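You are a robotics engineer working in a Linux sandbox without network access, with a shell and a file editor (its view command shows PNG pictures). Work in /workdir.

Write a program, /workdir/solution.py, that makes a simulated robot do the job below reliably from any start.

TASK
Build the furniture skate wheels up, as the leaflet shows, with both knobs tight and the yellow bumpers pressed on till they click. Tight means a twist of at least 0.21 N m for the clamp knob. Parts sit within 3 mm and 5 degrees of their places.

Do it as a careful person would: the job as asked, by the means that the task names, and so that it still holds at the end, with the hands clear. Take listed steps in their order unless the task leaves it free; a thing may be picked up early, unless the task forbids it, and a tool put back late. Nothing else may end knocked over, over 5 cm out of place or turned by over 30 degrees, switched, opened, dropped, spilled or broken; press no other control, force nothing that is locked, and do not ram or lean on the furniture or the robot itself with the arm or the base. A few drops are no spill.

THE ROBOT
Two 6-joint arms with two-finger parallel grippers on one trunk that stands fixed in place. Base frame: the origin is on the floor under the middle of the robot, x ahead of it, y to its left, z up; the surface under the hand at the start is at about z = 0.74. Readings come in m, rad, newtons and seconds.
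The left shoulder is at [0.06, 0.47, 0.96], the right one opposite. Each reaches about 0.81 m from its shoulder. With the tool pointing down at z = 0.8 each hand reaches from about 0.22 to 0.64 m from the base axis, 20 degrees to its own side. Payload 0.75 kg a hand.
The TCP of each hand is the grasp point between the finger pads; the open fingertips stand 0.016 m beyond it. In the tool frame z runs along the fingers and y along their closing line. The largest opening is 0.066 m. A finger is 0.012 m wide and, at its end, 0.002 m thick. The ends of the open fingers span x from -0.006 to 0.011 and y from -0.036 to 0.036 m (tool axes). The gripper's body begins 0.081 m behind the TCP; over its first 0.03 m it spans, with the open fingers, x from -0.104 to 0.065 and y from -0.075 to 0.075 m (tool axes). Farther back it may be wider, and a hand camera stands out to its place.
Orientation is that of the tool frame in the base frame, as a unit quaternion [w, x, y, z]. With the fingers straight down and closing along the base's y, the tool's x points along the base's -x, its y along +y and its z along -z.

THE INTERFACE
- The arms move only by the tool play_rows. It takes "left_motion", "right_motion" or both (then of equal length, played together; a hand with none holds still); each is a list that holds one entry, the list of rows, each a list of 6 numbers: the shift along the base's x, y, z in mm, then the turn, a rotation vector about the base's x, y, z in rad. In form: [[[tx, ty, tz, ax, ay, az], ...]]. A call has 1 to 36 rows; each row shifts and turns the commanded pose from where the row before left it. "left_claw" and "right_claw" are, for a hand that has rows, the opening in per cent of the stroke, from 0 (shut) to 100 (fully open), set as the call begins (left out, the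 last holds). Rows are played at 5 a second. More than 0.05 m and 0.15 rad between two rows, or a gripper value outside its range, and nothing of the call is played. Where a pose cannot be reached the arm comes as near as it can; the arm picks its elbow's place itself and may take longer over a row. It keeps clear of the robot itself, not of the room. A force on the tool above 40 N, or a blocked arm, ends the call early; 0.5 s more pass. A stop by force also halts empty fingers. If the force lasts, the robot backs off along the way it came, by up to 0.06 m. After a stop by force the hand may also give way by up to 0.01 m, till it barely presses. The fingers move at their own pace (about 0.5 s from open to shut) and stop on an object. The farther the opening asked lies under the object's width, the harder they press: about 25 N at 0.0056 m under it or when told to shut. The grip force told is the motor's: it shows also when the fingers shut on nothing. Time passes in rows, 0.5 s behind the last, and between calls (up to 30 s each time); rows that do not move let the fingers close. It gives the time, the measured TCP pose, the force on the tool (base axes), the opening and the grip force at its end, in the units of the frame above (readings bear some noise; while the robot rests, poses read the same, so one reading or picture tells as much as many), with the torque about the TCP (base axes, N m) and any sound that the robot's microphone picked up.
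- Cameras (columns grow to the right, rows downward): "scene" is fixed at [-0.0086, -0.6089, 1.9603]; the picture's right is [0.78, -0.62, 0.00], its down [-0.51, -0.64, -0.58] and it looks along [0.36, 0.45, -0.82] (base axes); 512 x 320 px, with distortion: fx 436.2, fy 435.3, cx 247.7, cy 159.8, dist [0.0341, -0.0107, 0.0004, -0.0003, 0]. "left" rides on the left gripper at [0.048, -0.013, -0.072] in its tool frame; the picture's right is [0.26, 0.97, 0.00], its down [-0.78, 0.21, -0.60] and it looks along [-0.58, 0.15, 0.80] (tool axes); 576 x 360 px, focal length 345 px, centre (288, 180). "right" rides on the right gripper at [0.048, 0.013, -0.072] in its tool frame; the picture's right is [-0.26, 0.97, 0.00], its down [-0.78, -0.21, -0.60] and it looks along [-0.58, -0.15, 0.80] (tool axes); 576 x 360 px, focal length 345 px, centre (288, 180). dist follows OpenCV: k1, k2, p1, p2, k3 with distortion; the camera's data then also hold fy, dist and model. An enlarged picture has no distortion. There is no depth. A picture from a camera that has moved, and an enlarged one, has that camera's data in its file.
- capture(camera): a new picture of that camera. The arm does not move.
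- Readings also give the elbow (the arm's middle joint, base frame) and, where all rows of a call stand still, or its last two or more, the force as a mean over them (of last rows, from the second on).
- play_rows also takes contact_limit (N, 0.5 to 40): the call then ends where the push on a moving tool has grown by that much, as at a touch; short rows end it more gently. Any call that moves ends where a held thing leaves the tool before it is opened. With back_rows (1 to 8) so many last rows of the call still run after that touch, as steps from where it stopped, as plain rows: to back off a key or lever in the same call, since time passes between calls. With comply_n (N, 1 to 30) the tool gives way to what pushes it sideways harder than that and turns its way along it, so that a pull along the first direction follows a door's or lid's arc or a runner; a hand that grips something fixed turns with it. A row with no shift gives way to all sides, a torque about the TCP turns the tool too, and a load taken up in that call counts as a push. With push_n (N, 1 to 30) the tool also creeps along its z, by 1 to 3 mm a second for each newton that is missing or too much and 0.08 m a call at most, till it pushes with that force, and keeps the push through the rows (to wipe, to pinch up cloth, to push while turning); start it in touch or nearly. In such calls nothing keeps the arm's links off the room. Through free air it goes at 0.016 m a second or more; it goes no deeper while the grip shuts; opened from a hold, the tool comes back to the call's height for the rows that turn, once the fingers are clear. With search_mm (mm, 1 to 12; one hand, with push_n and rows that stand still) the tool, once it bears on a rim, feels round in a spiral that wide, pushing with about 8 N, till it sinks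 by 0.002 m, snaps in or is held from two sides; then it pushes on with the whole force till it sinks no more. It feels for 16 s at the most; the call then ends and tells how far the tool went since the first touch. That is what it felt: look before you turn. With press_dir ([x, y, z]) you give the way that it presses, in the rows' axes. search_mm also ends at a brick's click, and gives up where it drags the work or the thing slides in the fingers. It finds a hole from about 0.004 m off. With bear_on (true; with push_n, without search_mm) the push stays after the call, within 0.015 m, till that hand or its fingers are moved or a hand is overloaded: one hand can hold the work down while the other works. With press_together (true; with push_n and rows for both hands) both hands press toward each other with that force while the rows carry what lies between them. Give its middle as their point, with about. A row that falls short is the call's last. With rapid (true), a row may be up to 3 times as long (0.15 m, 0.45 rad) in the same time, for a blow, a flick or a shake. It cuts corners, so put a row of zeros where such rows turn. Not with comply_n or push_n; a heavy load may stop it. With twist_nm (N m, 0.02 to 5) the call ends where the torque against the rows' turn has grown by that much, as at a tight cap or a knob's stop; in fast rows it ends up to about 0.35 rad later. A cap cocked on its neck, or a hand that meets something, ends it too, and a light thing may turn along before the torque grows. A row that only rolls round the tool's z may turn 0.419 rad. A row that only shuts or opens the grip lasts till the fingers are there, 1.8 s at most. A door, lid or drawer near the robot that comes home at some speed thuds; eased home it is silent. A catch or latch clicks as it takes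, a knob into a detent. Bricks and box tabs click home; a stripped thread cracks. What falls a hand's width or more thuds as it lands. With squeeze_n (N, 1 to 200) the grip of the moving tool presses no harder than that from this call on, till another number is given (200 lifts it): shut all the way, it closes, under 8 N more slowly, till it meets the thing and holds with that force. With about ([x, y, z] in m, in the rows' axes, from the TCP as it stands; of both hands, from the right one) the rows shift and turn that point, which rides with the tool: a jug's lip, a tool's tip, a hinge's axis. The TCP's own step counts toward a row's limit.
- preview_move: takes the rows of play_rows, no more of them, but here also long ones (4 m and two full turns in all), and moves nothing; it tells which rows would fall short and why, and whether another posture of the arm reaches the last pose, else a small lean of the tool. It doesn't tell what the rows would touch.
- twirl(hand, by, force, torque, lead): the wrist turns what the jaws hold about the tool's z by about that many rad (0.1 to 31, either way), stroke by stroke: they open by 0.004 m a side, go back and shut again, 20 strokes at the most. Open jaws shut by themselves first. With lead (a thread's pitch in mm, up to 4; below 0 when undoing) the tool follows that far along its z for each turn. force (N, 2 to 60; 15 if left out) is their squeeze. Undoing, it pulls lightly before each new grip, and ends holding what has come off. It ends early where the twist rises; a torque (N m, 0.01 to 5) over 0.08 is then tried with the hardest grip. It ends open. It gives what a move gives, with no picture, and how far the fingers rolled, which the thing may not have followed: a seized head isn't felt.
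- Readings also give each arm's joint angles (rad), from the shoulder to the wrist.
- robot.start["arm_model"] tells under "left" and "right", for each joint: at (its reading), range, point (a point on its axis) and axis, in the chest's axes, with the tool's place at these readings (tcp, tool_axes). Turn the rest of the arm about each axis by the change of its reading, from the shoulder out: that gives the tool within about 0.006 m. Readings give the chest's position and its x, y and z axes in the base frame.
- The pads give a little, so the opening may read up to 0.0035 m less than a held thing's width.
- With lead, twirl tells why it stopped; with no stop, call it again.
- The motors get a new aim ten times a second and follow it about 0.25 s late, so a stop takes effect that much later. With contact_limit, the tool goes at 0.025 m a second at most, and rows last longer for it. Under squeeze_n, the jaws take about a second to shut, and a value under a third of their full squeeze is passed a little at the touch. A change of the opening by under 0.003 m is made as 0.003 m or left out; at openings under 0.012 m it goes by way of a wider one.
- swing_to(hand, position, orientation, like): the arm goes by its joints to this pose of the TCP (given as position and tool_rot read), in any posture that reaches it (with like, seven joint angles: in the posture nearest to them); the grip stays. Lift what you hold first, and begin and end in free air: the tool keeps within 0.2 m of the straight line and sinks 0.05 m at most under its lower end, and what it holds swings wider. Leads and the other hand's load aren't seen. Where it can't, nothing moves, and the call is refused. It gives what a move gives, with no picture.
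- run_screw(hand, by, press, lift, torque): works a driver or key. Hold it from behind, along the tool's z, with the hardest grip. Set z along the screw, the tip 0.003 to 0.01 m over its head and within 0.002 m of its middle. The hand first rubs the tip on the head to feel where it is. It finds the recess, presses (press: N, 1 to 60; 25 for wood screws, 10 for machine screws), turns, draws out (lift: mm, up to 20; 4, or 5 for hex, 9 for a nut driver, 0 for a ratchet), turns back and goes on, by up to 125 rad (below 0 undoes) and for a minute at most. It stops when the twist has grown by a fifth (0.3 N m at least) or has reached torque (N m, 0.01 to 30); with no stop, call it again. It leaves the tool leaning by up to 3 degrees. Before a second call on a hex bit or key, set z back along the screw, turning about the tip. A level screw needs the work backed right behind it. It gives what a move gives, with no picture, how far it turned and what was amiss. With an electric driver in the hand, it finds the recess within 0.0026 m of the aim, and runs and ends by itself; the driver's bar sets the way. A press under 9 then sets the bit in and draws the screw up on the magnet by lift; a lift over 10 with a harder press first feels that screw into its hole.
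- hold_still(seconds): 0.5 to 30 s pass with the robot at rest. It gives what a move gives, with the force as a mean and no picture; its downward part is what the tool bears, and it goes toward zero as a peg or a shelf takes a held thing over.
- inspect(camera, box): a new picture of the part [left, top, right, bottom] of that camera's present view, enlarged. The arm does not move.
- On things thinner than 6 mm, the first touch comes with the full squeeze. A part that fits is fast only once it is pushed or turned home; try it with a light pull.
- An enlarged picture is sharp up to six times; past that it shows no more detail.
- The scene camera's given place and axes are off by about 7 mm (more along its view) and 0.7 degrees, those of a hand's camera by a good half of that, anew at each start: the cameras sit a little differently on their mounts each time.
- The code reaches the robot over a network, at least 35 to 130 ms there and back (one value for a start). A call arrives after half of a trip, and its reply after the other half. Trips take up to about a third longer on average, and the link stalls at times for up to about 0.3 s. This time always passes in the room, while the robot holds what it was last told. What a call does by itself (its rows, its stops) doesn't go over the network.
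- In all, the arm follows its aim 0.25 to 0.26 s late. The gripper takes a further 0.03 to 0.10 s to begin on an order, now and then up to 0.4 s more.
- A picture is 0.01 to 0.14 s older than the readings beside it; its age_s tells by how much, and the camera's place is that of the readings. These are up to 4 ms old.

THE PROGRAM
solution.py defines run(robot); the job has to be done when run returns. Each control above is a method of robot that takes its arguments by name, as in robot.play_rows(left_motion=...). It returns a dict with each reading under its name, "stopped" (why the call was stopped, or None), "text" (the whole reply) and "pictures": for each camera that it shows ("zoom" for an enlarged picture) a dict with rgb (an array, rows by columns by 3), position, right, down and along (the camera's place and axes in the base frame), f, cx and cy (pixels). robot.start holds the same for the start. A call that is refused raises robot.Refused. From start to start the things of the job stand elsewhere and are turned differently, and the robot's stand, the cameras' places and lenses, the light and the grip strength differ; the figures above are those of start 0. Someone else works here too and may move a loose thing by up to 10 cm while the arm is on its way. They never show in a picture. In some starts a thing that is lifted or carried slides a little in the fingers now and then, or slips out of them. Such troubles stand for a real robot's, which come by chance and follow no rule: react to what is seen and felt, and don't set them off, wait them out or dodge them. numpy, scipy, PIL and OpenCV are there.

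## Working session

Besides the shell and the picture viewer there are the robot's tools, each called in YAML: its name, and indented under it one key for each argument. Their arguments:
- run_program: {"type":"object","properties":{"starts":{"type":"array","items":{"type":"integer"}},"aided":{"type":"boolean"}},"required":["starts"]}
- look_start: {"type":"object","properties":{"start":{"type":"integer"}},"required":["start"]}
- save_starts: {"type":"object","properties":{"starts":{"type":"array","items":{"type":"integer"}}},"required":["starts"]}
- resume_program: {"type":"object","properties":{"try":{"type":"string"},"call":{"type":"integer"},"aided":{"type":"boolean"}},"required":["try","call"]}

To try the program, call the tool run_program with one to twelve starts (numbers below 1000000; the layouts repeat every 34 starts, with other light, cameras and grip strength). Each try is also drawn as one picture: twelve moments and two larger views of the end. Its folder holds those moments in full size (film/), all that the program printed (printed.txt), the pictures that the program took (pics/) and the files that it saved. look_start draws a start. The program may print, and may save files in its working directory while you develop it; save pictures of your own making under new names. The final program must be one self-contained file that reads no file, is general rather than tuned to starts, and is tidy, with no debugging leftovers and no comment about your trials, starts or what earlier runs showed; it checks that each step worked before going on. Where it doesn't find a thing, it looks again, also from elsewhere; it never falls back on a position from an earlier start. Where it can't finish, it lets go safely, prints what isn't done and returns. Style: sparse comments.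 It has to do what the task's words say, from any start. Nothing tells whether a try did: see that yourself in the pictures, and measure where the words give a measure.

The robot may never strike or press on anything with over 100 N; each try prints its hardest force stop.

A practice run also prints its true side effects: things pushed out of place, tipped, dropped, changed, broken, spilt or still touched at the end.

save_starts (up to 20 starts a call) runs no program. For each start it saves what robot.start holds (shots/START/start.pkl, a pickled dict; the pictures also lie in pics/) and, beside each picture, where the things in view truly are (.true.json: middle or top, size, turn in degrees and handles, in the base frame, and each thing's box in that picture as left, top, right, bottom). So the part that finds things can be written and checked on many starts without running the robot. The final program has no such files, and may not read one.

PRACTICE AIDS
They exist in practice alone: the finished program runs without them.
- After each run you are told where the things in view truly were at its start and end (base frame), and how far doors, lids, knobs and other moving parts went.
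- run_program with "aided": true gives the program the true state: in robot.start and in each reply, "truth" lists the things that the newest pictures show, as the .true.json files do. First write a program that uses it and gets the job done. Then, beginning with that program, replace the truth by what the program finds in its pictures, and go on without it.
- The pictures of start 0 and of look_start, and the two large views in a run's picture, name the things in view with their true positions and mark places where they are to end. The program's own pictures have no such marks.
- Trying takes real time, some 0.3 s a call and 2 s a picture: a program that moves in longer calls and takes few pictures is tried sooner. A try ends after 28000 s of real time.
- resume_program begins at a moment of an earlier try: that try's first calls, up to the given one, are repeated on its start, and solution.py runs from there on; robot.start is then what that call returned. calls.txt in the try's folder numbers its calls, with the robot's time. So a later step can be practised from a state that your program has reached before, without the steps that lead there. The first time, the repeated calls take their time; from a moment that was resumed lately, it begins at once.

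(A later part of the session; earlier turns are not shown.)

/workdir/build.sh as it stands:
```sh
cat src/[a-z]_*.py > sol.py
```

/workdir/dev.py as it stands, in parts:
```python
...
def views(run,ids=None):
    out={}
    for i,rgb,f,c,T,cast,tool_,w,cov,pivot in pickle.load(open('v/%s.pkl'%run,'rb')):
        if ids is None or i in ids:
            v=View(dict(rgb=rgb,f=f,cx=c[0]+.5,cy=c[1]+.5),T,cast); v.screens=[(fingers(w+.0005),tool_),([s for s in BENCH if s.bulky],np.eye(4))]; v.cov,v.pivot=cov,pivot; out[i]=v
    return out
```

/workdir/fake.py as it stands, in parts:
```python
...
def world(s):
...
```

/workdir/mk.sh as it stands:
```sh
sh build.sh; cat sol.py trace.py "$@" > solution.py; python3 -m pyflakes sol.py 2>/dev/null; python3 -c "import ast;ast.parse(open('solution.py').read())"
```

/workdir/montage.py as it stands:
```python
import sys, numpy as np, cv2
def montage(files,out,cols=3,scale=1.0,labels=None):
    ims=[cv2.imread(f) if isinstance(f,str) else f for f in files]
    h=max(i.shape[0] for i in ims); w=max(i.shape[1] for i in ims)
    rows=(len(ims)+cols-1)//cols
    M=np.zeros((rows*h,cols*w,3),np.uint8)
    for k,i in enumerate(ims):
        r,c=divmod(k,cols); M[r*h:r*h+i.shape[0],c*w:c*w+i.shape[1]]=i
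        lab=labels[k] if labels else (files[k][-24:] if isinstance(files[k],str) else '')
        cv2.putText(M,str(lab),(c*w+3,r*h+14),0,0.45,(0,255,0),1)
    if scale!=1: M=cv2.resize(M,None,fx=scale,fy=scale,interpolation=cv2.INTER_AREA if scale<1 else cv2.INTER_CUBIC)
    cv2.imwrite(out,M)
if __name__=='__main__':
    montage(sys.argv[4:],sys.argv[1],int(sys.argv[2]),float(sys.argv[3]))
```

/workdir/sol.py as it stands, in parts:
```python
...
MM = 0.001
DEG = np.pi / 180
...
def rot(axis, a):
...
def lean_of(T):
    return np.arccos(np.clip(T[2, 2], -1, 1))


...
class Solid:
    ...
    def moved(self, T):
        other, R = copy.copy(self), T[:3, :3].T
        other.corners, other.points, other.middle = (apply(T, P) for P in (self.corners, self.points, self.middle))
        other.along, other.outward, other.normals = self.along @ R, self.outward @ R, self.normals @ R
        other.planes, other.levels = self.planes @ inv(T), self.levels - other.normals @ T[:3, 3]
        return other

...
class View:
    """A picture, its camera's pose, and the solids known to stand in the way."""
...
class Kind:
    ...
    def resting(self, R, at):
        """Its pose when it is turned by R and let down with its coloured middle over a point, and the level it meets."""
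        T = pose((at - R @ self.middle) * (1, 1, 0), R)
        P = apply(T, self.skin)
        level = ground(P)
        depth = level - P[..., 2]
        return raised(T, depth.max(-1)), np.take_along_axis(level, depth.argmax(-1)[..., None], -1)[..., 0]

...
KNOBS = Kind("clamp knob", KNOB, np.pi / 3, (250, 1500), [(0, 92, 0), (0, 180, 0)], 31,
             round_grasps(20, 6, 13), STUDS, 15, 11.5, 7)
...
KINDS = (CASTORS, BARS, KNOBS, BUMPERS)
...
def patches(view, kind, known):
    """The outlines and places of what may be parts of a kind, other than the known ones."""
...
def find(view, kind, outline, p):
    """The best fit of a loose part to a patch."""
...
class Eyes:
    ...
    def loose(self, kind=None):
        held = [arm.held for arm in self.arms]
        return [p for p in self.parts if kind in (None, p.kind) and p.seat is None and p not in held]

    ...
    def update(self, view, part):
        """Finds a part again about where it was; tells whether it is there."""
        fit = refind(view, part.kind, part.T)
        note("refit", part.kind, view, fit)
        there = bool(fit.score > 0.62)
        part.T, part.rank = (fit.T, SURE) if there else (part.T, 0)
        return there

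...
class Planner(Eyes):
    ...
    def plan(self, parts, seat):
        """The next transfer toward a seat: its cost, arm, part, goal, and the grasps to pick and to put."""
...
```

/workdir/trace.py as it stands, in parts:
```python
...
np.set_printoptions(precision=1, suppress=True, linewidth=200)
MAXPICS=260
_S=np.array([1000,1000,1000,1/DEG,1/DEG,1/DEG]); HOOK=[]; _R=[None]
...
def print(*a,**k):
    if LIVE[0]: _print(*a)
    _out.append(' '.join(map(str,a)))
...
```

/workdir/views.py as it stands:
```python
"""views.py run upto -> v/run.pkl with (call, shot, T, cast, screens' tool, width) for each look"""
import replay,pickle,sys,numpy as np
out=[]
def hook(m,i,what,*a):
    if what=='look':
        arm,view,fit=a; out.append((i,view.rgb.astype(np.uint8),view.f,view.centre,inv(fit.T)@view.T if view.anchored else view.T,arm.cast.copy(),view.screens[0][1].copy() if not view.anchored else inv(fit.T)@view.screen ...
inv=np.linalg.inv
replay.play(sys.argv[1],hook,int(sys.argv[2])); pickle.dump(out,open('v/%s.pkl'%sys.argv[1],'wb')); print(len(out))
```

```bash
cd /workdir && sed -n 60,90p dev.py; for r in 019_start57 019_start45; do (OMP_NUM_THREADS=1 timeout 550 python3 views.py $r 300 > v/o_$r.txt 2>&1 &) ; done; sleep 150; cat v/o_019*.txt
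```

```text
    f=max((Fit([v],F,T@pose(np.array(o)*MM),spread(0.004,0.004),v.T[:3,3],reaches=(24,12,8,5,3)) for o in [(0,0,0),(0,0,5),(0,0,-5)]),key=lambda f:f.share)
    return inv(f.T)@v.T
def bench_views(path,s,hands=HANDS,skip_start=True):
    log=pickle.load(open(path,'rb')); M={h:mount_of(log[0][2],h) for h in HANDS}; out=[]
    for h,shot,r in hand_shots(path)[2 if skip_start else 0:]:
        if h not in hands: continue
        T=tool(r,h); v=View(shot,T@M[h]); v.screens=[(fingers(r[h+'_gripper_width']+0.0005),T)]
        out.append((h,v,r))
    return out,M
def truth_parts(s):
    seen={}
    for c in ['scene','left','right']:
        for t in json.load(open(f'shots/{s%34}/pics/000_{c}.true.json'))['things']:
            if 'yaw' in t and 'skate' not in t['name']: seen[(t['name'],tuple(t['centre']))]=t
    D=inv(deck_pose(s))
    return [(t['name'].replace('corner ',''),apply(D,t['centre']),t['yaw'],t['tilt']) for t in seen.values()]
def mkview(d):
    v=View(d['shot'],d['cam'],np.array(d['tint'])-(-0.01,-0.10) if np.ndim(d['tint']) else (0,0)); v.screens=[(fingers(d['w']+0.0005),d['tool']),(DECK[:1],np.eye(4))]; return v
CENTRE={'castor':21.5,'keeper bar':6,'clamp knob':13,'bumper':10}
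KIND={k.name:k for k in KINDS}
def view_of(d,held=True):
    v=View(dict(rgb=d['rgb'],f=d['f'],cx=d['c'][0],cy=d['c'][1]),d['cam'],d['cast']); v.screens=[(fingers(d['w']+0.0005),d['tool'])]
    if held: v.screens+=[(KIND[n].solids,T) for w,n,T,s in d['parts'][-1:] if w=='held']
    return v
def marks(view,solids,T,s=1.5,im=None):
    if im is None: im=cv2.resize((255*(view.rgb/255)**0.8).astype(np.uint8)[:,:,::-1],None,fx=s,fy=s,interpolation=cv2.INTER_CUBIC)
    Q,n,w,st=view.outline(solids,T)
    if len(Q):
        uv=view.project(apply(T,Q)); off,clear=view.edges(uv,n,st,2)
        for u,o,c in zip((uv+0.5)*s-0.5,off,clear): cv2.circle(im,(int(u[0]*16),int(u[1]*16)),14,(0,255,0) if c>0.5 and abs(o)<1.3 else (0,0,255) if c>0.5 else (255,0,0),-1,cv2.LINE_AA,4)
    return im
DIVERGED at 152
34
50
```

```bash
cd /workdir && grep -n "def views" -A12 dev.py; cat > t.py <<'E'
import dev, importlib.util, sys, numpy as np, pickle
import sol as N
spec=importlib.util.spec_from_file_location('O','v/sol_prev.py'); O=importlib.util.module_from_spec(spec); spec.loader.exec_module(O)
for run in ['019_start57','019_start45']:
    V=dev.views(run)
    for i,v in V.items():
        out=[]
        for M in (O,N):
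            w=M.View.__new__(M.View); w.__dict__.update(v.__dict__)
            r=[]
            for outline,p in M.patches(w,M.KNOBS,[]):
                f=M.find(w,M.KNOBS,outline,p)
                r.append('(%.0f %.0f l%.0f s%.2f n%.0f sh%.1f)'%(f.T[0,3]*1000,f.T[1,3]*1000,M.lean_of(f.T)/M.DEG,f.score,f.count,f.shown))
            out.append(' '.join(r))
        if any(out): print(run[-2:],i,'O',out[0],'| N',out[1],flush=True)
E
OMP_NUM_THREADS=1 timeout 560 python3 t.py 2>&1 | cut -c1-260 | head -70
```

```text
93:def views(run,ids=None):
94-    out={}
95-    for i,rgb,f,c,T,cast,tool_,w,cov,pivot in pickle.load(open('v/%s.pkl'%run,'rb')):
96-        if ids is None or i in ids:
97-            v=View(dict(rgb=rgb,f=f,cx=c[0]+.5,cy=c[1]+.5),T,cast); v.screens=[(fingers(w+.0005),tool_),([s for s in BENCH if s.bulky],np.eye(4))]; v.cov,v.pivot=cov,pivot; out[i]=v
98-    return out
57 6 O (147 311 l93 s0.60 n13 sh0.8) | N (134 318 l0 s0.76 n22 sh0.5)
57 10 O (134 318 l0 s0.91 n42 sh1.0) | N (134 318 l0 s0.91 n42 sh1.0)
57 12 O (139 314 l180 s0.52 n30 sh1.0) | N (134 318 l0 s0.85 n44 sh1.0)
57 15 O (-25 228 l93 s0.41 n17 sh1.0) (107 -225 l92 s0.42 n19 sh1.0) (138 -331 l91 s0.80 n15 sh0.7) (-98 -230 l95 s0.57 n15 sh0.8) | N (-100 -214 l179 s0.48 n17 sh0.6) (-15 210 l0 s0.48 n21 sh1.0) (92 -237 l93 s0.41 n18 sh1.0) (135 -312 l0 s0.51 n16 sh0.5)
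57 17 O (-177 -290 l99 s0.55 n27 sh1.0) (104 -254 l92 s0.31 n11 sh1.0) | N (-175 -291 l94 s0.56 n27 sh1.0) (84 -237 l91 s0.36 n16 sh1.0)
57 19 O (135 -317 l0 s0.78 n39 sh1.0) (-90 -213 l93 s0.45 n12 sh0.6) | N (-83 -230 l0 s0.41 n16 sh0.6) (135 -317 l0 s0.78 n39 sh1.0)
57 21 O (1 -236 l90 s0.61 n24 sh1.0) (-86 -463 l92 s0.35 n18 sh1.0) (140 -313 l179 s0.43 n24 sh1.0) | N (-3 -257 l0 s0.50 n23 sh0.9) (-83 -449 l0 s0.27 n12 sh1.0) (135 -317 l0 s0.74 n37 sh1.0)
57 23 O (-155 -281 l178 s0.39 n23 sh0.8) | N (-151 -293 l92 s0.42 n14 sh0.5)
57 31 O (51 -81 l93 s0.46 n35 sh1.0) | N (62 -84 l1 s0.37 n24 sh1.0)
57 34 O (91 -89 l88 s0.40 n35 sh1.0) | N (64 -87 l1 s0.33 n21 sh1.0)
57 45 O  | N (-66 -225 l0 s0.28 n13 sh0.6)
57 51 O (-84 -77 l92 s0.33 n29 sh1.0) | N (-65 -77 l1 s0.34 n23 sh1.0)
57 65 O (30 545 l0 s0.30 n27 sh1.0) | N (34 548 l1 s0.28 n25 sh1.0)
57 72 O (-391 130 l178 s0.32 n13 sh0.6) (-335 78 l0 s0.10 n9 sh1.0) (-228 77 l96 s0.25 n24 sh1.0) | N (-388 127 l178 s0.28 n11 sh0.6) (-339 63 l93 s0.12 n11 sh1.0) (-222 50 l0 s0.16 n12 sh1.0)
57 82 O (-180 122 l93 s0.15 n13 sh1.0) (-224 97 l91 s0.45 n40 sh1.0) (-342 59 l93 s0.00 n1 sh0.7) (-145 22 l112 s0.38 n36 sh1.0) | N (-153 104 l92 s0.14 n12 sh1.0) (-226 77 l180 s0.19 n16 sh1.0) (-324 53 l0 s0.00 n1 sh0.6) (-170 23 l0 s0.14 n12 sh1.0)
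57 89 O (-1 224 l93 s0.48 n17 sh0.7) (138 339 l178 s0.53 n31 sh1.0) | N (-74 212 l179 s0.33 n12 sh0.6) (1 217 l90 s0.44 n14 sh0.6) (147 338 l90 s0.43 n28 sh1.0)
57 101 O (138 336 l178 s0.70 n30 sh0.8) | N (130 331 l91 s0.49 n23 sh0.9)
57 113 O (-81 -54 l89 s0.40 n21 sh0.9) (-74 75 l92 s0.37 n29 sh1.0) | N (-77 -61 l92 s0.35 n23 sh1.0) (-57 72 l0 s0.21 n17 sh1.0)
57 116 O (-81 -57 l84 s0.42 n33 sh1.0) | N (-80 -54 l93 s0.37 n26 sh1.0)
57 125 O (-64 -67 l180 s0.38 n29 sh1.0) | N (-63 -53 l0 s0.42 n31 sh1.0)
57 128 O (134 319 l1 s0.83 n66 sh1.0) | N (134 319 l1 s0.83 n66 sh1.0)
57 134 O (-354 85 l91 s0.00 n6 sh0.6) (-345 62 l180 s0.00 n2 sh0.7) | N (-341 101 l0 s0.00 n2 sh0.5) (-335 61 l0 s0.00 n3 sh0.6)
57 141 O (-255 65 l99 s0.41 n33 sh1.0) | N (-236 48 l93 s0.16 n15 sh1.0)
57 144 O (-330 48 l0 s0.00 n4 sh0.9) (-338 103 l180 s0.00 n1 sh0.7) (-174 46 l93 s0.46 n36 sh0.9) | N (-328 46 l0 s0.00 n4 sh0.8) (-329 96 l0 s0.00 n1 sh0.6) (-213 48 l87 s0.31 n24 sh0.8)
57 153 O (-17 83 l0 s0.29 n18 sh1.0) | N (-17 83 l0 s0.29 n18 sh1.0)
57 156 O (-79 89 l116 s0.60 n45 sh1.0) (-12 78 l180 s0.00 n5 sh0.8) | N (-82 87 l93 s0.19 n18 sh1.0) (-12 78 l180 s0.00 n5 sh0.8)
57 167 O (-49 79 l0 s0.31 n22 sh1.0) | N (-71 79 l98 s0.39 n36 sh1.0)
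57 169 O (151 -305 l88 s0.41 n32 sh0.9) | N (138 -310 l178 s0.38 n31 sh0.8)
57 176 O (11 77 l114 s0.39 n18 sh0.7) (-2 -91 l0 s0.24 n11 sh0.9) (60 55 l157 s0.45 n22 sh0.5) | N (10 60 l0 s0.18 n13 sh0.7) (-2 -91 l0 s0.24 n11 sh0.9) (69 56 l93 s0.41 n14 sh0.4)
57 178 O (-85 -79 l108 s0.52 n33 sh1.0) (-5 -91 l0 s0.29 n12 sh0.9) | N (-71 -81 l0 s0.27 n21 sh0.9) (-5 -91 l0 s0.29 n12 sh0.9)
57 188 O (-66 -88 l100 s0.50 n50 sh1.0) (2 71 l180 s0.23 n14 sh0.7) | N (-71 -87 l102 s0.47 n43 sh1.0) (2 59 l0 s0.19 n13 sh0.6)
57 191 O (135 -317 l2 s0.90 n57 sh1.0) | N (135 -317 l2 s0.90 n57 sh1.0)
57 198 O (72 -90 l98 s0.57 n34 sh0.9) | N (49 -92 l180 s0.19 n16 sh0.9)
57 200 O (-32 -85 l92 s0.25 n18 sh0.8) (72 -89 l98 s0.56 n32 sh0.8) | N (-42 -94 l164 s0.40 n34 sh0.9) (49 -92 l179 s0.20 n16 sh0.9)
57 208 O (-52 -96 l0 s0.32 n25 sh1.0) (0 -85 l2 s1.00 n59 sh1.0) (71 -88 l100 s0.66 n36 sh0.8) | N (-68 -94 l95 s0.38 n30 sh1.0) (0 -85 l2 s1.00 n59 sh1.0) (60 -100 l92 s0.19 n15 sh1.0)
57 229 O (-43 77 l92 s0.43 n20 sh0.8) | N (-49 67 l92 s0.35 n20 sh0.8)
57 248 O (-33 52 l0 s0.35 n23 sh0.9) (84 -81 l95 s0.26 n25 sh1.0) | N (-49 67 l93 s0.36 n19 sh0.8) (69 -76 l178 s0.14 n16 sh1.0)
57 267 O (-33 52 l1 s0.36 n22 sh0.8) | N (-50 64 l90 s0.40 n18 sh0.7)
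57 286 O (142 -67 l0 s0.30 n27 sh1.0) (-72 -81 l101 s0.57 n37 sh0.7) | N (142 -67 l0 s0.27 n24 sh1.0) (-60 -74 l176 s0.20 n17 sh0.8)
57 289 O (134 318 l1 s0.84 n61 sh1.0) | N (134 318 l1 s0.84 n61 sh1.0)
57 299 O (-0 88 l1 s0.89 n57 sh1.0) (37 86 l26 s0.41 n37 sh1.0) | N (-0 88 l1 s0.89 n57 sh1.0) (37 86 l26 s0.41 n37 sh1.0)
45 6 O (-23 -221 l92 s0.37 n15 sh1.0) (151 -256 l91 s0.54 n13 sh0.9) | N (-1 -203 l92 s0.42 n16 sh1.0) (142 -253 l92 s0.45 n15 sh1.0)
45 8 O (-28 420 l179 s0.53 n36 sh1.0) | N (-30 416 l0 s0.86 n51 sh1.0)
45 12 O (-30 416 l0 s0.82 n26 sh1.0) | N (-30 416 l0 s0.82 n26 sh1.0)
45 19 O (100 -497 l90 s0.46 n28 sh1.0) (-131 -344 l92 s0.52 n11 sh0.5) (-111 -234 l95 s0.57 n14 sh0.6) | N (-119 -323 l94 s0.44 n13 sh0.6) (-97 -229 l179 s0.39 n14 sh0.6) (88 -477 l0 s0.54 n34 sh1.0)
45 21 O (145 -285 l93 s0.33 n16 sh1.0) (83 -462 l90 s0.73 n37 sh1.0) | N (127 -292 l0 s0.41 n21 sh1.0) (84 -477 l1 s0.57 n28 sh1.0)
45 53 O  | N (-99 -213 l180 s0.32 n14 sh0.5)
45 98 O (-41 75 l93 s0.35 n31 sh1.0) | N (-43 77 l96 s0.50 n45 sh1.0)
45 101 O (-54 72 l92 s0.29 n29 sh1.0) | N (-61 86 l90 s0.21 n17 sh1.0)
45 111 O (-86 -59 l93 s0.44 n16 sh0.6) | N (-53 -58 l92 s0.55 n18 sh0.4)
45 116 O (-34 415 l179 s0.44 n30 sh1.0) | N (-30 416 l1 s0.78 n42 sh1.0)
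45 120 O (29 567 l98 s0.53 n23 sh0.9) (152 437 l91 s0.31 n20 sh1.0) | N (30 551 l0 s0.37 n19 sh0.6) (138 466 l91 s0.31 n19 sh1.0)
45 136 O (-86 79 l109 s0.58 n45 sh1.0) | N (-77 80 l178 s0.23 n21 sh1.0)
45 148 O (-72 82 l97 s0.58 n54 sh1.0) | N (-48 84 l0 s0.31 n21 sh1.0)
45 151 O (-2 -225 l102 s0.45 n28 sh0.8) | N (35 -229 l94 s0.18 n12 sh0.8)
```

```bash
cd /workdir && cat fake.py | head -40; cat noway.py | head -50; sed -n '/361 /,/402 /p' runs/019_start51/trace.txt | cut -c1-190 | head -50
```

```text
"""A kinematic stand-in with a crude renderer-free world: checks planning only."""
from dev import *
def world(s):
    d=pickle.load(open(f'shots/{s}/start.pkl','rb'))
    class R: start=d
    job=Job(R)
    for a in job.arms: a.base=inv(deck_pose(s)); a.mount=inv(a.read)@View(d['pictures'][a.side]).T
    for n,c,yaw,tilt in truth_parts(s):
        k=[k for k in KINDS if k.name==n][0]; R_=rot(2,(yaw+90)*DEG)
        if tilt>60: R_=rot(1,-np.pi/2) if k is BUMPERS else rot(0,np.pi/2*-np.sign(c[1]))
        elif tilt>6:
            j=0 if abs(abs(c[0])-.153)<abs(abs(c[1])-.439) else 1
            R_=exp(np.cross(UP,np.eye(3)[j]*np.sign(c[j]))*tilt*DEG)@R_
        T=pose(c,R_)@pose(-UP*CENTRE[n]*MM); job.parts.append(Part(k,k.resting(R_,apply(T,k.middle))[0]))
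    return job
if __name__=='__main__':
    import sys,time
    for s in map(int,sys.argv[1:]):
        job=world(s); out=[]; t=time.time()
        for kind in KINDS:
            for seat in sorted(kind.seats,key=lambda T:(-T[1,3],-T[0,3])):
                o=kind.name[0] if kind is not KNOBS else 'K'
                for _ in range(3):
                    try: _,arm,part,goal,first,last=job.plan(job.candidates(kind,seat),seat)
                    except ValueError: o+='XXX'; break
                    sg=lambda T:np.arccos(-T[2,2])/DEG*np.sign(T[2,0])
                    o+='%s%s%.0f/%.0f'%('' if arm.sign*seat[1,3]>0 else '!','' if goal is seat else '*',sg(part.T@first),sg(goal@last)); part.T=goal
                    part.moves+=1
                    if goal is seat: part.seat=seat; job.bench=job.bench+[x.moved(goal) for x in kind.solids]; break
                    o+='>'
                if kind is KNOBS: o+='s%d'%max(10*len(job.sweep(a,part,seat))-10 for a in job.arms)
                out.append(o)
        print(s,' '.join(out),'%.0fs'%(time.time()-t))
def grabbed(name):
    d=pickle.load(open('v/%s.pkl'%name,'rb')); job=world(0); job.parts=[]; kinds={k.name:k for k in KINDS}
    for a,(a.base,a.zero,a.tip,a.mount,a.q) in zip(job.arms,d['arms']): pass
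    for n,T,seated in d['parts']:
        p=Part(kinds[n],T); job.parts.append(p)
        if seated: p.seat=min(p.kind.seats,key=lambda S:norm(S[:3,3]-T[:3,3])); job.bench=job.bench+[x.moved(T) for x in p.kind.solids]
    k=kinds[d['kind']]
from fake import *
import sys
def lay(k,R,at):
    """rest as physics would: tips over a step when its middle overhangs"""
    st=list(k.stances(R,at)); 
    if len(st)>1 and ground(at)<st[0][0][2,3]-1e-3: return st[1][0]
    return st[0][0]
if __name__=='__main__':
  rng=np.random.default_rng(int(sys.argv[2])); k=KINDS[int(sys.argv[1])]; N=int(sys.argv[3]); bad=0; staged=0
  for n in range(N):
    s=rng.choice([i for i in range(34) if i!=6]); job=world(s); side=rng.choice((-1,1))
    for kk in KINDS[:KINDS.index(k)]:
        for p,S in zip(job.loose(kk),kk.seats): p.T=p.seat=S; job.bench=job.bench+[x.moved(S) for x in kk.solids]
    p=[p for p in job.loose(k) if p.T[1,3]*side>0][-1]
    while True:
        at=np.r_[rng.uniform(-35,172) if k is not BUMPERS else rng.uniform(-205,-40),side*rng.uniform(235,460),0]*MM
        if norm(at[:2]-(0,side*.2))<0.28 and all(norm((q.middle-at)[:2])>k.radius+q.kind.radius+.012 for q in job.parts if q is not p): break
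    yaw=rng.uniform(0,360); p.T=lay(k,rot(2,yaw*DEG),at)
    seat=[S for S in k.seats if S[1,3]*side>0][0]; b=job.plan([p],seat)
    staged+=len(b)>1 and b[3] is not seat
    if np.isinf(b[0]): bad+=1; print(s,DECKS[s],(at*1000).round(),'yaw %.0f lean %.0f'%(yaw%180,lean_of(p.T)/DEG))
  print(k.name,'noway',bad,'staged',staged,'of',N)
361 630.5 look right share 0.80 n 543 x [0.3 -0.5 0.2 -0.1 0.1 -0.2] sd [0.1 0.1 0.1 0.0 0.1 0.0]
361 630.5   refit clamp knob sc 0.90 n 68 shown 1.00 at [-0.7 -85.5 14.7] yaw 8 lean 0.7 x [-0.5 -0.5 -0.3 0.1 0.7 8.2]
361 630.5 PLAN clamp knob [0.0 85.0 15.0] left cost 0.7 from [96.4 388.6 -20.9]  lean 30 q [-18  44  83  21  26 149] -> lean 30 q [-46  53  57  12  43 160]
364 637.3 look left share 1.00 n 38 x [0.2 -0.1 0.1 -0.0 -0.0 -0.1] sd [0.9 0.7 1.3 0.4 0.5 0.2]
364 637.3   refit clamp knob sc 0.86 n 58 shown 1.00 at [97.1 388.6 -20.2] yaw 15 lean 1.2 x [0.4 0.0 0.7 0.0 -0.7 0.5]
368 642.3   eased miss [-0.2 0.6 1.3 -0.6 -0.4 -0.4] F [-2.8, 1.3, 3.0] M [-0.08, -0.14, -0.04] w 49.0 tq -0.02
369 643.4   width 0.0293
372 648.0 look left share 0.77 n 408 x [0.4 -1.5 0.0 0.6 -0.1 -0.3] sd [0.2 0.1 0.2 0.1 0.1 0.0]
372 648.0   held clamp knob sc 0.86 n 49 shown 0.97 at [-0.0 87.4 62.9] yaw -16 lean 0.9 x [0.4 -0.0 -0.9 -0.8 0.4 -0.4]
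375 651.4 look left share 0.77 n 265 x [0.1 -1.1 0.2 0.4 -0.4 -0.4] sd [0.3 0.2 0.2 0.1 0.2 0.1]
375 651.4   held clamp knob sc 0.90 n 50 shown 0.97 at [0.6 86.0 36.8] yaw -16 lean 0.1 x [0.0 -0.0 -0.1 -0.4 -0.3 0.1]
375 651.4   part off [-0.6 -1.0 1.7 -0.1 0.0 0.0]
376 652.9   step [-0.0 -1.3 -9.7] asked 10.8
377 653.9   step [0.7 -1.5 -6.8] asked 10.2
378 654.9   step [-0.1 1.2 -6.5] asked 9.6
379 656.0   step [-0.5 0.4 -5.2] asked 9.0
380 657.0   step [-1.3 0.4 -5.1] asked 5.0
381 658.1   step [-1.5 0.9 -4.6] asked 1.0
382 659.1   step [-2.2 1.4 -4.6] asked -2.6
384 660.6 look left share 0.77 n 332 x [0.6 -1.3 -0.1 0.4 0.0 -0.3] sd [0.2 0.1 0.1 0.1 0.1 0.0]
384 660.6   held clamp knob sc 0.85 n 45 shown 0.95 at [2.7 81.8 51.6] yaw -15 lean 0.9 x [0.6 0.1 -0.7 0.0 0.1 0.8]
387 664.4 look left share 0.74 n 286 x [0.1 -0.9 0.2 0.5 -0.3 -0.5] sd [0.2 0.2 0.2 0.2 0.2 0.1]
387 664.4   held clamp knob sc 0.78 n 42 shown 0.95 at [0.9 84.1 42.4] yaw -14 lean 0.5 x [0.1 -0.2 -0.6 0.6 -0.5 0.8]
387 664.4   part off [-0.9 0.9 -3.9 -0.4 0.3 0.0]
388 666.1   step [-0.2 -0.0 -11.7] asked 13.4
389 667.1   step [-0.5 0.2 -8.3] asked 9.4
390 668.2   step [0.5 -0.1 -5.0] asked 5.4
391 669.2   step [0.2 0.3 -4.8] asked 1.4
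392 670.3   step [-1.8 0.3 -1.7] asked -2.6
395 673.4 look left share 0.86 n 501 x [0.8 -1.3 0.0 0.5 0.1 -0.3] sd [0.2 0.1 0.2 0.1 0.1 0.0]
395 673.4   refit clamp knob sc 0.95 n 58 shown 1.00 at [-0.5 86.0 24.0] yaw -16 lean 0.6 x [-2.3 1.5 0.3 -0.5 -0.3 -1.9]
397 680.7 look left share 0.77 n 206 x [2.1 -1.6 2.0 0.1 0.1 0.1] sd [0.4 0.2 0.2 0.1 0.1 0.1]
397 680.7   refit clamp knob sc 0.84 n 77 shown 1.00 at [-0.1 85.9 21.5] yaw 42 lean 1.0 x [-0.4 0.7 -2.5 0.3 -1.0 22.1]
399 684.2   sweep left 60 24.99999999999999
400 685.3   eased miss [-0.0 -1.0 0.2 -0.1 -0.3 -0.1] F [-7.0, 7.6, 3.4] M [0.1, 0.22, 0.08] w 46.4 tq 0.06
402 690.1   stroke miss [-0.3 -1.5 1.7 -0.3 -0.4 0.3] F [-16.3, 13.7, 1.2] M [-0.07, -0.21, 0.06] w 30.4 tq 0.02
```

```bash
cd /workdir && cat > t.py <<'E'
from fake import *
import time
rng=np.random.default_rng(1)
for n in range(10):
    s=rng.choice([i for i in range(34) if i!=6]); job=world(s); side=rng.choice((-1,1)); k=KNOBS
    for kk in KINDS[:2]:
        for p,S in zip(job.loose(kk),kk.seats): p.T=p.seat=S; job.bench=job.bench+[x.moved(S) for x in kk.solids]
    part=[p for p in job.loose(k) if p.T[1,3]*side>0][-1]
    at=np.array([[rng.uniform(-80,80),rng.uniform(-30,30),0],[rng.uniform(-15,15),side*rng.uniform(120,135),0]][n%2])*MM
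    R=rot(2,rng.uniform(0,6.3))@k.falls[n//2%2]; part.T=k.resting(R,at)[0]
    seat=[S for S in k.seats if S[1,3]*side>0][0]; o=''; t=time.time()
    for _ in range(4):
        b=job.plan([part],seat)
        if len(b)==1: o+=' XXX'; break
        _,arm,part,goal,first,last=b
        o+=' %s cost %.1f lean %.0f;'%(arm.side,b[0],lean_of(goal)/DEG); part.T=goal; part.moves+=1
        if goal is seat: o+=' OK'; break
    print(s,(at*1000).round(),'lean %.0f'%(lean_of(R)/DEG),o,'%.0fs'%(time.time()-t),flush=True)
E
OMP_NUM_THREADS=1 timeout 560 python3 t.py 2>&1 | cut -c1-200 | head -30
```

```text
16 [ 72. -21.   0.] lean 92  XXX 0s
10 [-14. 131.   0.] lean 92  left cost 0.2 lean 0; OK 0s
27 [ 46. -12.   0.] lean 180  XXX 0s
30 [  -7. -127.    0.] lean 180  right cost 6.4 lean 92; right cost 2.8 lean 0; OK 4s
25 [36.  2.  0.] lean 92  left cost 4.0 lean 92; left cost 2.8 lean 0; OK 4s
14 [  8. 129.   0.] lean 92  left cost 3.0 lean 92; left cost 3.2 lean 0; OK 4s
15 [ 5. -2.  0.] lean 180  left cost 8.5 lean 92; right cost 3.4 lean 0; OK 1s
8 [  0. 128.   0.] lean 180  left cost 6.4 lean 92; left cost 2.8 lean 0; OK 4s
1 [51. 11.  0.] lean 92  right cost 5.9 lean 92; right cost 3.4 lean 0; OK 3s
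12 [  11. -133.    0.] lean 92  right cost -0.0 lean 0; OK 0s
```

```bash
cd /workdir && sed -i 's/^MAXPICS=260/MAXPICS=400/' trace.py && sh mk.sh && cp -r src src_old4
```

```text
(no output)
```

run_program:
  starts: [48,49,55,63,44,50]

```text
start 48: the program ran to its end; ended at 1108 s after 649 calls; force stops 0; side effects: none; picture: runs/020_start48/film.png
truly, at the start (base frame, m): castor middle [0.52, 0.265, 0.775], turned -90.0 degrees; castor middle [0.582, 0.359, 0.775], turned -83.0 degrees; castor middle [0.685, -0.307, 0.775], turned -30.0 degrees; castor middle [0.549, -0.373, 0.775], turned 7.0 degrees; keeper bar middle [0.651, 0.365, 0.76], turned 3.0 degrees; keeper bar middle [0.58, -0.241, 0.76], turned -179.0 degrees; corner bumper middle [0.369, 0.271, 0.758], turned -9.0 degrees; corner bumper middle [0.381, 0.332, 0.764], turned -135.0 degrees; corner bumper middle [0.356, -0.188, 0.75], turned 142.0 degrees; corner bumper middle [0.383, -0.271, 0.764], turned 115.0 degrees; clamp knob middle [0.565, 0.446, 0.767], turned 153.0 degrees; clamp knob middle [0.62, -0.455, 0.755], turned -176.0 degrees; castor wheel middle [0.52, 0.265, 0.788], turned to 0.0 degrees (shut 0.0, open 360.0); skate deck middle [0.535, 0.03, 0.777], turned -90.0 degrees; skate job board middle [0.535, 0.03, 0.752], turned -90.0 degrees; castor wheel middle [0.582, 0.359, 0.788], turned to -0.0 degrees (shut 0.0, open 360.0)
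truly, at the end (base frame, m): castor middle [0.473, 0.116, 0.796], turned -90.0 degrees; castor middle [0.601, 0.117, 0.796], turned -90.0 degrees; castor middle [0.473, -0.054, 0.796], turned 90.0 degrees; castor middle [0.601, -0.053, 0.796], turned 90.0 degrees; keeper bar middle [0.537, 0.117, 0.784], turned 89.0 degrees; keeper bar middle [0.536, -0.053, 0.784], turned 90.0 degrees; corner bumper middle [0.449, 0.169, 0.785], turned 55.0 degrees; corner bumper middle [0.623, 0.169, 0.785], turned -122.0 degrees; corner bumper middle [0.449, -0.105, 0.785], turned 101.0 degrees; corner bumper middle [0.623, -0.105, 0.785], turned 98.0 degrees; clamp knob middle [0.536, 0.117, 0.803], turned 67.0 degrees; clamp knob middle [0.536, -0.053, 0.803], turned -79.0 degrees; orange t-shirt middle [0.521, -0.571, 0.772], its own corners (two of the hem, then the upper outer ends) [[0.436, -0.585, 0.742], [0.513, -0.567, 0.741], [0.569, -0.669, 0.741], [0.464, -0.497, 0.741]], the middle of its top edge [0.611, -0.599, 0.742], 20% lying open; castor wheel middle [0.473, 0.116, 0.809], turned to -1.1 degrees (shut 0.0, open 360.0); towel middle [0.522, 0.686, 0.761], its own corners [[0.486, 0.659, 0.743], [0.572, 0.581, 0.743], [0.551, 0.842, 0.745], [0.388, 0.687, 0.744]], 30% lying open
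truly, parts that move: castor wheel turns from 0 (shut) to 360 (open) degrees: 0 at the start, 0 to 0 on the way, 0 at the end; castor wheel turns from 0 (shut) to 360 (open) degrees: -0 at the start, -0 to 0.6 on the way, 0.6 at the end; castor wheel turns from 0 (shut) to 360 (open) degrees: 0 at the start, 0 to 0 on the way, 0 at the end; castor wheel turns from 0 (shut) to 360 (open) degrees: -0 at the start, -0.6 to -0 on the way, -0.6 at the end; castor wheel turns from 0 (shut) to 360 (open) degrees: 1.6 at the start, 1.6 to 1.6 on the way, 1.6 at the end; castor wheel turns from 0 (shut) to 360 (open) degrees: 1.5 at the start, 1.5 to 1.5 on the way, 1.5 at the end; castor wheel turns from 0 (shut) to 360 (open) degrees: 15 at the start, 15 to 15 on the way, 15 at the end; castor wheel turns from 0 (shut) to 360 (open) degrees: 15.1 at the start, 15.1 to 15.1 on the way, 15.1 at the end
bumper: it lies otherwise than it seemed
The skate is built.
calls 650 pics 90 time 1107 cpu 63

start 49: the program ran to its end; ended at 1519 s after 978 calls; force stops 0; side effects: none; picture: runs/020_start49/film.png
truly, at the start (base frame, m): castor middle [0.57, 0.265, 0.775], turned -90.0 degrees; castor middle [0.728, 0.352, 0.775], turned 37.0 degrees; castor middle [0.57, -0.205, 0.775], turned -90.0 degrees; castor middle [0.731, -0.295, 0.775], turned 55.0 degrees; keeper bar middle [0.644, 0.364, 0.76], turned -15.0 degrees; keeper bar middle [0.601, -0.375, 0.76], turned -6.0 degrees; corner bumper middle [0.495, 0.45, 0.764], turned -160.0 degrees; corner bumper middle [0.436, 0.367, 0.764], turned 110.0 degrees; corner bumper middle [0.448, -0.209, 0.764], turned 117.0 degrees; corner bumper middle [0.411, -0.267, 0.757], turned 88.0 degrees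; clamp knob middle [0.705, 0.443, 0.767], turned 87.0 degrees; clamp knob middle [0.672, -0.375, 0.767], turned 132.0 degrees; castor wheel middle [0.57, -0.205, 0.788], turned to -0.0 degrees (shut 0.0, open 360.0); skate deck middle [0.585, 0.03, 0.777], turned -90.0 degrees; skate job board middle [0.585, 0.03, 0.752], turned -90.0 degrees; castor wheel middle [0.57, 0.265, 0.788], turned to -0.0 degrees (shut 0.0, open 360.0)
truly, at the end (base frame, m): castor middle [0.648, 0.115, 0.796], turned -90.0 degrees; castor middle [0.521, 0.116, 0.796], turned 89.0 degrees; castor middle [0.648, -0.055, 0.796], turned -90.0 degrees; castor middle [0.52, -0.055, 0.796], turned 90.0 degrees; keeper bar middle [0.584, 0.115, 0.784], turned -91.0 degrees; keeper bar middle [0.583, -0.055, 0.784], turned 89.0 degrees; corner bumper middle [0.498, 0.168, 0.785], turned 154.0 degrees; corner bumper middle [0.672, 0.167, 0.785], turned 171.0 degrees; corner bumper middle [0.671, -0.107, 0.785], turned 98.0 degrees; corner bumper middle [0.497, -0.106, 0.785], turned -74.0 degrees; clamp knob middle [0.585, 0.115, 0.803], turned -5.0 degrees; clamp knob middle [0.584, -0.055, 0.803], turned 2.0 degrees; orange t-shirt middle [0.571, -0.57, 0.772], its own corners (two of the hem, then the upper outer ends) [[0.486, -0.585, 0.742], [0.563, -0.567, 0.741], [0.619, -0.669, 0.741], [0.514, -0.497, 0.741]], the middle of its top edge [0.661, -0.598, 0.742], 20% lying open; castor wheel middle [0.521, 0.116, 0.809], turned to -45.1 degrees (shut 0.0, open 360.0)
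truly, parts that move: castor wheel turns from 0 (shut) to 360 (open) degrees: -0 at the start, -0 to -0 on the way, -0 at the end; castor wheel turns from 0 (shut) to 360 (open) degrees: -0 at the start, -0 to -0 on the way, 0 at the end; castor wheel turns from 0 (shut) to 360 (open) degrees: 0 at the start, -1 to 0 on the way, -1 at the end; castor wheel turns from 0 (shut) to 360 (open) degrees: 0 at the start, 0 to 0 on the way, 0 at the end; castor wheel turns from 0 (shut) to 360 (open) degrees: 0.7 at the start, 0.7 to 0.7 on the way, 0.7 at the end; castor wheel turns from 0 (shut) to 360 (open) degrees: 0.9 at the start, 0.9 to 0.9 on the way, 0.9 at the end; castor wheel turns from 0 (shut) to 360 (open) degrees: -15.6 at the start, -15.6 to -15.6 on the way, -15.6 at the end; castor wheel turns from 0 (shut) to 360 (open) degrees: -15.6 at the start, -15.6 to -15.6 on the way, -15.6 at the end
clamp knob: it does not go onto its pins
bumper: the left arm did not get where it was sent
The skate is built.
calls 979 pics 86 time 1519 cpu 40

start 55: the program ran to its end; ended at 1241 s after 720 calls; force stops 1, the hardest at 40 N; side effects: none; picture: runs/020_start55/film.png
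truly, at the start (base frame, m): castor middle [0.575, 0.227, 0.775], turned -123.0 degrees; castor middle [0.709, 0.329, 0.775], turned 172.0 degrees; castor middle [0.57, -0.255, 0.775], turned -90.0 degrees; castor middle [0.704, -0.268, 0.775], turned 65.0 degrees; keeper bar middle [0.708, 0.236, 0.76], turned -75.0 degrees; keeper bar middle [0.668, -0.458, 0.76], turned 179.0 degrees; corner bumper middle [0.48, 0.205, 0.764], turned 90.0 degrees; corner bumper middle [0.395, 0.291, 0.75], turned -169.0 degrees; corner bumper middle [0.409, -0.262, 0.757], turned 101.0 degrees; corner bumper middle [0.463, -0.408, 0.764], turned 13.0 degrees; clamp knob middle [0.635, 0.412, 0.767], turned -154.0 degrees; clamp knob middle [0.566, -0.41, 0.767], turned 119.0 degrees; castor wheel middle [0.575, 0.227, 0.788], turned to -0.0 degrees (shut 0.0, open 360.0); skate deck middle [0.585, -0.02, 0.777], turned -90.0 degrees; castor wheel middle [0.57, -0.255, 0.788], turned to -0.0 degrees (shut 0.0, open 360.0); skate job board middle [0.585, -0.02, 0.752], turned -90.0 degrees
truly, at the end (base frame, m): castor middle [0.65, 0.064, 0.796], turned -90.0 degrees; castor middle [0.521, 0.065, 0.796], turned 90.0 degrees; castor middle [0.65, -0.105, 0.796], turned -90.0 degrees; castor middle [0.522, -0.104, 0.796], turned 90.0 degrees; keeper bar middle [0.585, 0.065, 0.784], turned -91.0 degrees; keeper bar middle [0.586, -0.104, 0.784], turned -90.0 degrees; corner bumper middle [0.499, 0.117, 0.785], turned 170.0 degrees; corner bumper middle [0.498, -0.157, 0.785], turned -22.0 degrees; corner bumper middle [0.672, -0.157, 0.785], turned -93.0 degrees; clamp knob middle [0.586, 0.065, 0.803], turned 104.0 degrees; clamp knob middle [0.585, -0.105, 0.803], turned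 90.0 degrees; orange t-shirt middle [0.571, -0.62, 0.772], its own corners (two of the hem, then the upper outer ends) [[0.486, -0.635, 0.742], [0.563, -0.617, 0.741], [0.619, -0.719, 0.741], [0.514, -0.547, 0.741]], the middle of its top edge [0.661, -0.648, 0.742], 20% lying open; towel middle [0.572, 0.636, 0.761], its own corners [[0.536, 0.609, 0.743], [0.621, 0.531, 0.743], [0.6, 0.793, 0.745], [0.438, 0.637, 0.744]], 30% lying open; castor wheel middle [0.522, -0.104, 0.809], turned to -18.5 degrees (shut 0.0, open 360.0)
truly, parts that move: castor wheel turns from 0 (shut) to 360 (open) degrees: -0 at the start, -0 to 0.5 on the way, 0.5 at the end; castor wheel turns from 0 (shut) to 360 (open) degrees: -0 at the start, -0 to -0 on the way, -0 at the end; castor wheel turns from 0 (shut) to 360 (open) degrees: -0 at the start, -0 to -0 on the way, 0 at the end; castor wheel turns from 0 (shut) to 360 (open) degrees: 0 at the start, -1.1 to 0 on the way, -1.1 at the end; castor wheel turns from 0 (shut) to 360 (open) degrees: 1.1 at the start, 1.1 to 1.1 on the way, 1.1 at the end; castor wheel turns from 0 (shut) to 360 (open) degrees: 1.2 at the start, 1.2 to 1.2 on the way, 1.2 at the end; castor wheel turns from 0 (shut) to 360 (open) degrees: -16.2 at the start, -16.2 to -16.2 on the way, -16.2 at the end; castor wheel turns from 0 (shut) to 360 (open) degrees: -16.2 at the start, -16.2 to -16.2 on the way, -16.2 at the end
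keeper bar: it has shifted too far in the fingers
keeper bar: it has shifted too far in the fingers
The skate is built.
calls 721 pics 77 time 1241 cpu 35

start 63: the program ran to its end; ended at 1694 s after 1172 calls; force stops 4, the hardest at 40 N; side effects: none; picture: runs/020_start63/film.png
truly, at the start (base frame, m): castor middle [0.57, 0.265, 0.775], turned -90.0 degrees; castor middle [0.651, 0.264, 0.775], turned -75.0 degrees; castor middle [0.711, -0.384, 0.775], turned -153.0 degrees; castor middle [0.68, -0.205, 0.775], turned -90.0 degrees; keeper bar middle [0.555, 0.377, 0.76], turned 34.0 degrees; keeper bar middle [0.753, -0.29, 0.757], turned -124.0 degrees; corner bumper middle [0.407, 0.243, 0.757], turned -97.0 degrees; corner bumper middle [0.382, 0.319, 0.75], turned 152.0 degrees; corner bumper middle [0.509, -0.39, 0.764], turned -89.0 degrees; corner bumper middle [0.532, -0.288, 0.764], turned -69.0 degrees; clamp knob middle [0.655, 0.42, 0.767], turned -139.0 degrees; clamp knob middle [0.581, -0.216, 0.767], turned -36.0 degrees; castor wheel middle [0.57, 0.265, 0.788], turned to -0.0 degrees (shut 0.0, open 360.0); skate deck middle [0.585, 0.03, 0.777], turned -90.0 degrees; skate job board middle [0.585, 0.03, 0.752], turned -90.0 degrees; castor wheel middle [0.651, 0.264, 0.788], turned to -0.0 degrees (shut 0.0, open 360.0)
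truly, at the end (base frame, m): castor middle [0.649, 0.114, 0.796], turned -90.0 degrees; castor middle [0.522, 0.114, 0.796], turned -90.0 degrees; castor middle [0.521, -0.055, 0.796], turned -90.0 degrees; castor middle [0.65, -0.056, 0.796], turned -90.0 degrees; keeper bar middle [0.586, 0.114, 0.784], turned -91.0 degrees; keeper bar middle [0.586, -0.055, 0.784], turned -91.0 degrees; corner bumper middle [0.499, 0.167, 0.785], turned 20.0 degrees; corner bumper middle [0.673, 0.166, 0.785], turned -150.0 degrees; corner bumper middle [0.498, -0.107, 0.785], turned -59.0 degrees; corner bumper middle [0.672, -0.107, 0.785], turned -116.0 degrees; clamp knob middle [0.586, 0.115, 0.803], turned 134.0 degrees; clamp knob middle [0.585, -0.055, 0.803], turned -77.0 degrees; orange t-shirt middle [0.571, -0.57, 0.772], its own corners (two of the hem, then the upper outer ends) [[0.486, -0.585, 0.742], [0.563, -0.567, 0.741], [0.619, -0.669, 0.741], [0.514, -0.497, 0.741]], the middle of its top edge [0.661, -0.598, 0.742], 20% lying open; castor wheel middle [0.522, 0.114, 0.809], turned to -72.9 degrees (shut 0.0, open 360.0); towel middle [0.572, 0.686, 0.761], its own corners [[0.536, 0.659, 0.743], [0.621, 0.581, 0.743], [0.6, 0.843, 0.745], [0.438, 0.687, 0.744]], 30% lying open
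truly, parts that move: castor wheel turns from 0 (shut) to 360 (open) degrees: -0 at the start, -0 to 0.6 on the way, 0.6 at the end; castor wheel turns from 0 (shut) to 360 (open) degrees: -0 at the start, -0 to -0 on the way, 0 at the end; castor wheel turns from 0 (shut) to 360 (open) degrees: 0 at the start, 0 to 0 on the way, 0 at the end; castor wheel turns from 0 (shut) to 360 (open) degrees: -0 at the start, -0 to 0.8 on the way, 0.8 at the end; castor wheel turns from 0 (shut) to 360 (open) degrees: 3.8 at the start, 3.8 to 3.8 on the way, 3.8 at the end; castor wheel turns from 0 (shut) to 360 (open) degrees: -12.2 at the start, -72.9 to -10 on the way, -72.9 at the end; castor wheel turns from 0 (shut) to 360 (open) degrees: -12 at the start, -12 to -12 on the way, -12 at the end; castor wheel turns from 0 (shut) to 360 (open) degrees: -0.3 at the start, -0.3 to -0.3 on the way, -0.3 at the end
castor: the fingers did not close on it
The skate is built.
calls 1173 pics 83 time 1694 cpu 44

start 44: the program ran to its end; ended at 1057 s after 574 calls; force stops 0; side effects: none; picture: runs/020_start44/film.png
truly, at the start (base frame, m): castor middle [0.515, 0.279, 0.775], turned -171.0 degrees; castor middle [0.542, 0.467, 0.775], turned -167.0 degrees; castor middle [0.546, -0.213, 0.775], turned 86.0 degrees; castor middle [0.667, -0.249, 0.775], turned 2.0 degrees; keeper bar middle [0.565, 0.355, 0.76], turned -90.0 degrees; keeper bar middle [0.663, -0.383, 0.76], turned 148.0 degrees; corner bumper middle [0.392, 0.261, 0.764], turned 63.0 degrees; corner bumper middle [0.347, 0.332, 0.75], turned 55.0 degrees; corner bumper middle [0.342, -0.206, 0.75], turned -60.0 degrees; corner bumper middle [0.466, -0.347, 0.764], turned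 -66.0 degrees; clamp knob middle [0.675, 0.387, 0.767], turned 92.0 degrees; clamp knob middle [0.531, -0.361, 0.767], turned 177.0 degrees; castor wheel middle [0.546, -0.213, 0.788], turned to 0.0 degrees (shut 0.0, open 360.0); skate deck middle [0.535, 0.03, 0.777], turned -90.0 degrees; castor wheel middle [0.515, 0.279, 0.788], turned to 0.0 degrees (shut 0.0, open 360.0); skate job board middle [0.535, 0.03, 0.752], turned -90.0 degrees
truly, at the end (base frame, m): castor middle [0.471, 0.115, 0.796], turned 90.0 degrees; castor middle [0.599, 0.114, 0.796], turned 90.0 degrees; keeper bar middle [0.535, 0.114, 0.784], turned -90.0 degrees; corner bumper middle [0.449, 0.167, 0.785], turned 26.0 degrees; clamp knob middle [0.536, 0.114, 0.803], turned 16.0 degrees; orange t-shirt middle [0.521, -0.57, 0.772], its own corners (two of the hem, then the upper outer ends) [[0.436, -0.585, 0.742], [0.513, -0.567, 0.741], [0.569, -0.669, 0.741], [0.464, -0.497, 0.741]], the middle of its top edge [0.611, -0.598, 0.742], 20% lying open; castor wheel middle [0.471, 0.115, 0.809], turned to 0.0 degrees (shut 0.0, open 360.0); towel middle [0.522, 0.686, 0.761], its own corners [[0.486, 0.659, 0.743], [0.571, 0.581, 0.743], [0.55, 0.843, 0.745], [0.388, 0.687, 0.744]], 30% lying open
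truly, parts that move: castor wheel turns from 0 (shut) to 360 (open) degrees: 0 at the start, 0 to 0 on the way, 0 at the end; castor wheel turns from 0 (shut) to 360 (open) degrees: 0 at the start, 0 to 0.3 on the way, 0.3 at the end; castor wheel turns from 0 (shut) to 360 (open) degrees: 0 at the start, 0 to 0 on the way, -0 at the end; castor wheel turns from 0 (shut) to 360 (open) degrees: 0 at the start, 0 to 0.4 on the way, 0 at the end; castor wheel turns from 0 (shut) to 360 (open) degrees: -0 at the start, -0 to -0 on the way, -0 at the end; castor wheel turns from 0 (shut) to 360 (open) degrees: 0 at the start, 0 to 0 on the way, 0 at the end; castor wheel turns from 0 (shut) to 360 (open) degrees: -0.2 at the start, -0.2 to -0.2 on the way, -0.2 at the end; castor wheel turns from 0 (shut) to 360 (open) degrees: 16.4 at the start, 16.4 to 16.4 on the way, 16.4 at the end
castor: the fingers did not close on it
bumper: the left arm did not get where it was sent
The skate is built.
calls 575 pics 80 time 1057 cpu 42

start 50: the program ran to its end; ended at 1305 s after 846 calls; force stops 0; side effects: none; picture: runs/020_start50/film.png
truly, at the start (base frame, m): castor middle [0.57, 0.265, 0.775], turned -90.0 degrees; castor middle [0.718, 0.409, 0.775], turned 155.0 degrees; castor middle [0.585, -0.206, 0.775], turned 8.0 degrees; castor middle [0.68, -0.205, 0.775], turned -90.0 degrees; keeper bar middle [0.68, 0.297, 0.76], turned 14.0 degrees; keeper bar middle [0.716, -0.299, 0.76], turned -84.0 degrees; corner bumper middle [0.48, 0.255, 0.764], turned 90.0 degrees; corner bumper middle [0.505, 0.337, 0.764], turned -156.0 degrees; corner bumper middle [0.385, -0.188, 0.75], turned 78.0 degrees; corner bumper middle [0.517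, -0.313, 0.764], turned -163.0 degrees; clamp knob middle [0.607, 0.378, 0.767], turned 110.0 degrees; clamp knob middle [0.599, -0.339, 0.767], turned 39.0 degrees; castor wheel middle [0.585, -0.206, 0.788], turned to -0.0 degrees (shut 0.0, open 360.0); skate deck middle [0.585, 0.03, 0.777], turned -90.0 degrees; skate job board middle [0.585, 0.03, 0.752], turned -90.0 degrees; castor wheel middle [0.68, -0.205, 0.788], turned to 0.0 degrees (shut 0.0, open 360.0)
truly, at the end (base frame, m): castor middle [0.649, 0.115, 0.796], turned -90.0 degrees; castor middle [0.521, 0.115, 0.796], turned 90.0 degrees; castor middle [0.521, -0.054, 0.796], turned 90.0 degrees; castor middle [0.648, -0.055, 0.796], turned -90.0 degrees; keeper bar middle [0.585, 0.115, 0.784], turned 89.0 degrees; keeper bar middle [0.584, -0.055, 0.784], turned -91.0 degrees; corner bumper middle [0.497, 0.167, 0.785], turned 75.0 degrees; corner bumper middle [0.671, 0.167, 0.785], turned -123.0 degrees; corner bumper middle [0.497, -0.107, 0.785], turned 82.0 degrees; corner bumper middle [0.671, -0.107, 0.785], turned -177.0 degrees; clamp knob middle [0.584, 0.115, 0.803], turned 13.0 degrees; clamp knob middle [0.584, -0.055, 0.803], turned 20.0 degrees; orange t-shirt middle [0.571, -0.571, 0.772], its own corners (two of the hem, then the upper outer ends) [[0.486, -0.585, 0.742], [0.563, -0.567, 0.741], [0.619, -0.669, 0.741], [0.514, -0.497, 0.741]], the middle of its top edge [0.661, -0.599, 0.742], 20% lying open; castor wheel middle [0.521, 0.115, 0.809], turned to 18.3 degrees (shut 0.0, open 360.0)
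truly, parts that move: castor wheel turns from 0 (shut) to 360 (open) degrees: -0 at the start, -0 to -0 on the way, -0 at the end; castor wheel turns from 0 (shut) to 360 (open) degrees: 0 at the start, 0 to 0.4 on the way, 0.4 at the end; castor wheel turns from 0 (shut) to 360 (open) degrees: 0 at the start, 0 to 0 on the way, 0 at the end; castor wheel turns from 0 (shut) to 360 (open) degrees: 0 at the start, 0 to 18.3 on the way, 18.3 at the end; castor wheel turns from 0 (shut) to 360 (open) degrees: 0 at the start, 0 to 0 on the way, 0 at the end; castor wheel turns from 0 (shut) to 360 (open) degrees: 0.6 at the start, 0.6 to 0.6 on the way, 0.6 at the end; castor wheel turns from 0 (shut) to 360 (open) degrees: -14.4 at the start, -14.4 to -14.4 on the way, -14.4 at the end; castor wheel turns from 0 (shut) to 360 (open) degrees: -14.4 at the start, -14.4 to -14.4 on the way, -14.4 at the end
clamp knob: it does not come tight
The skate is built.
calls 847 pics 72 time 1305 cpu 36
```

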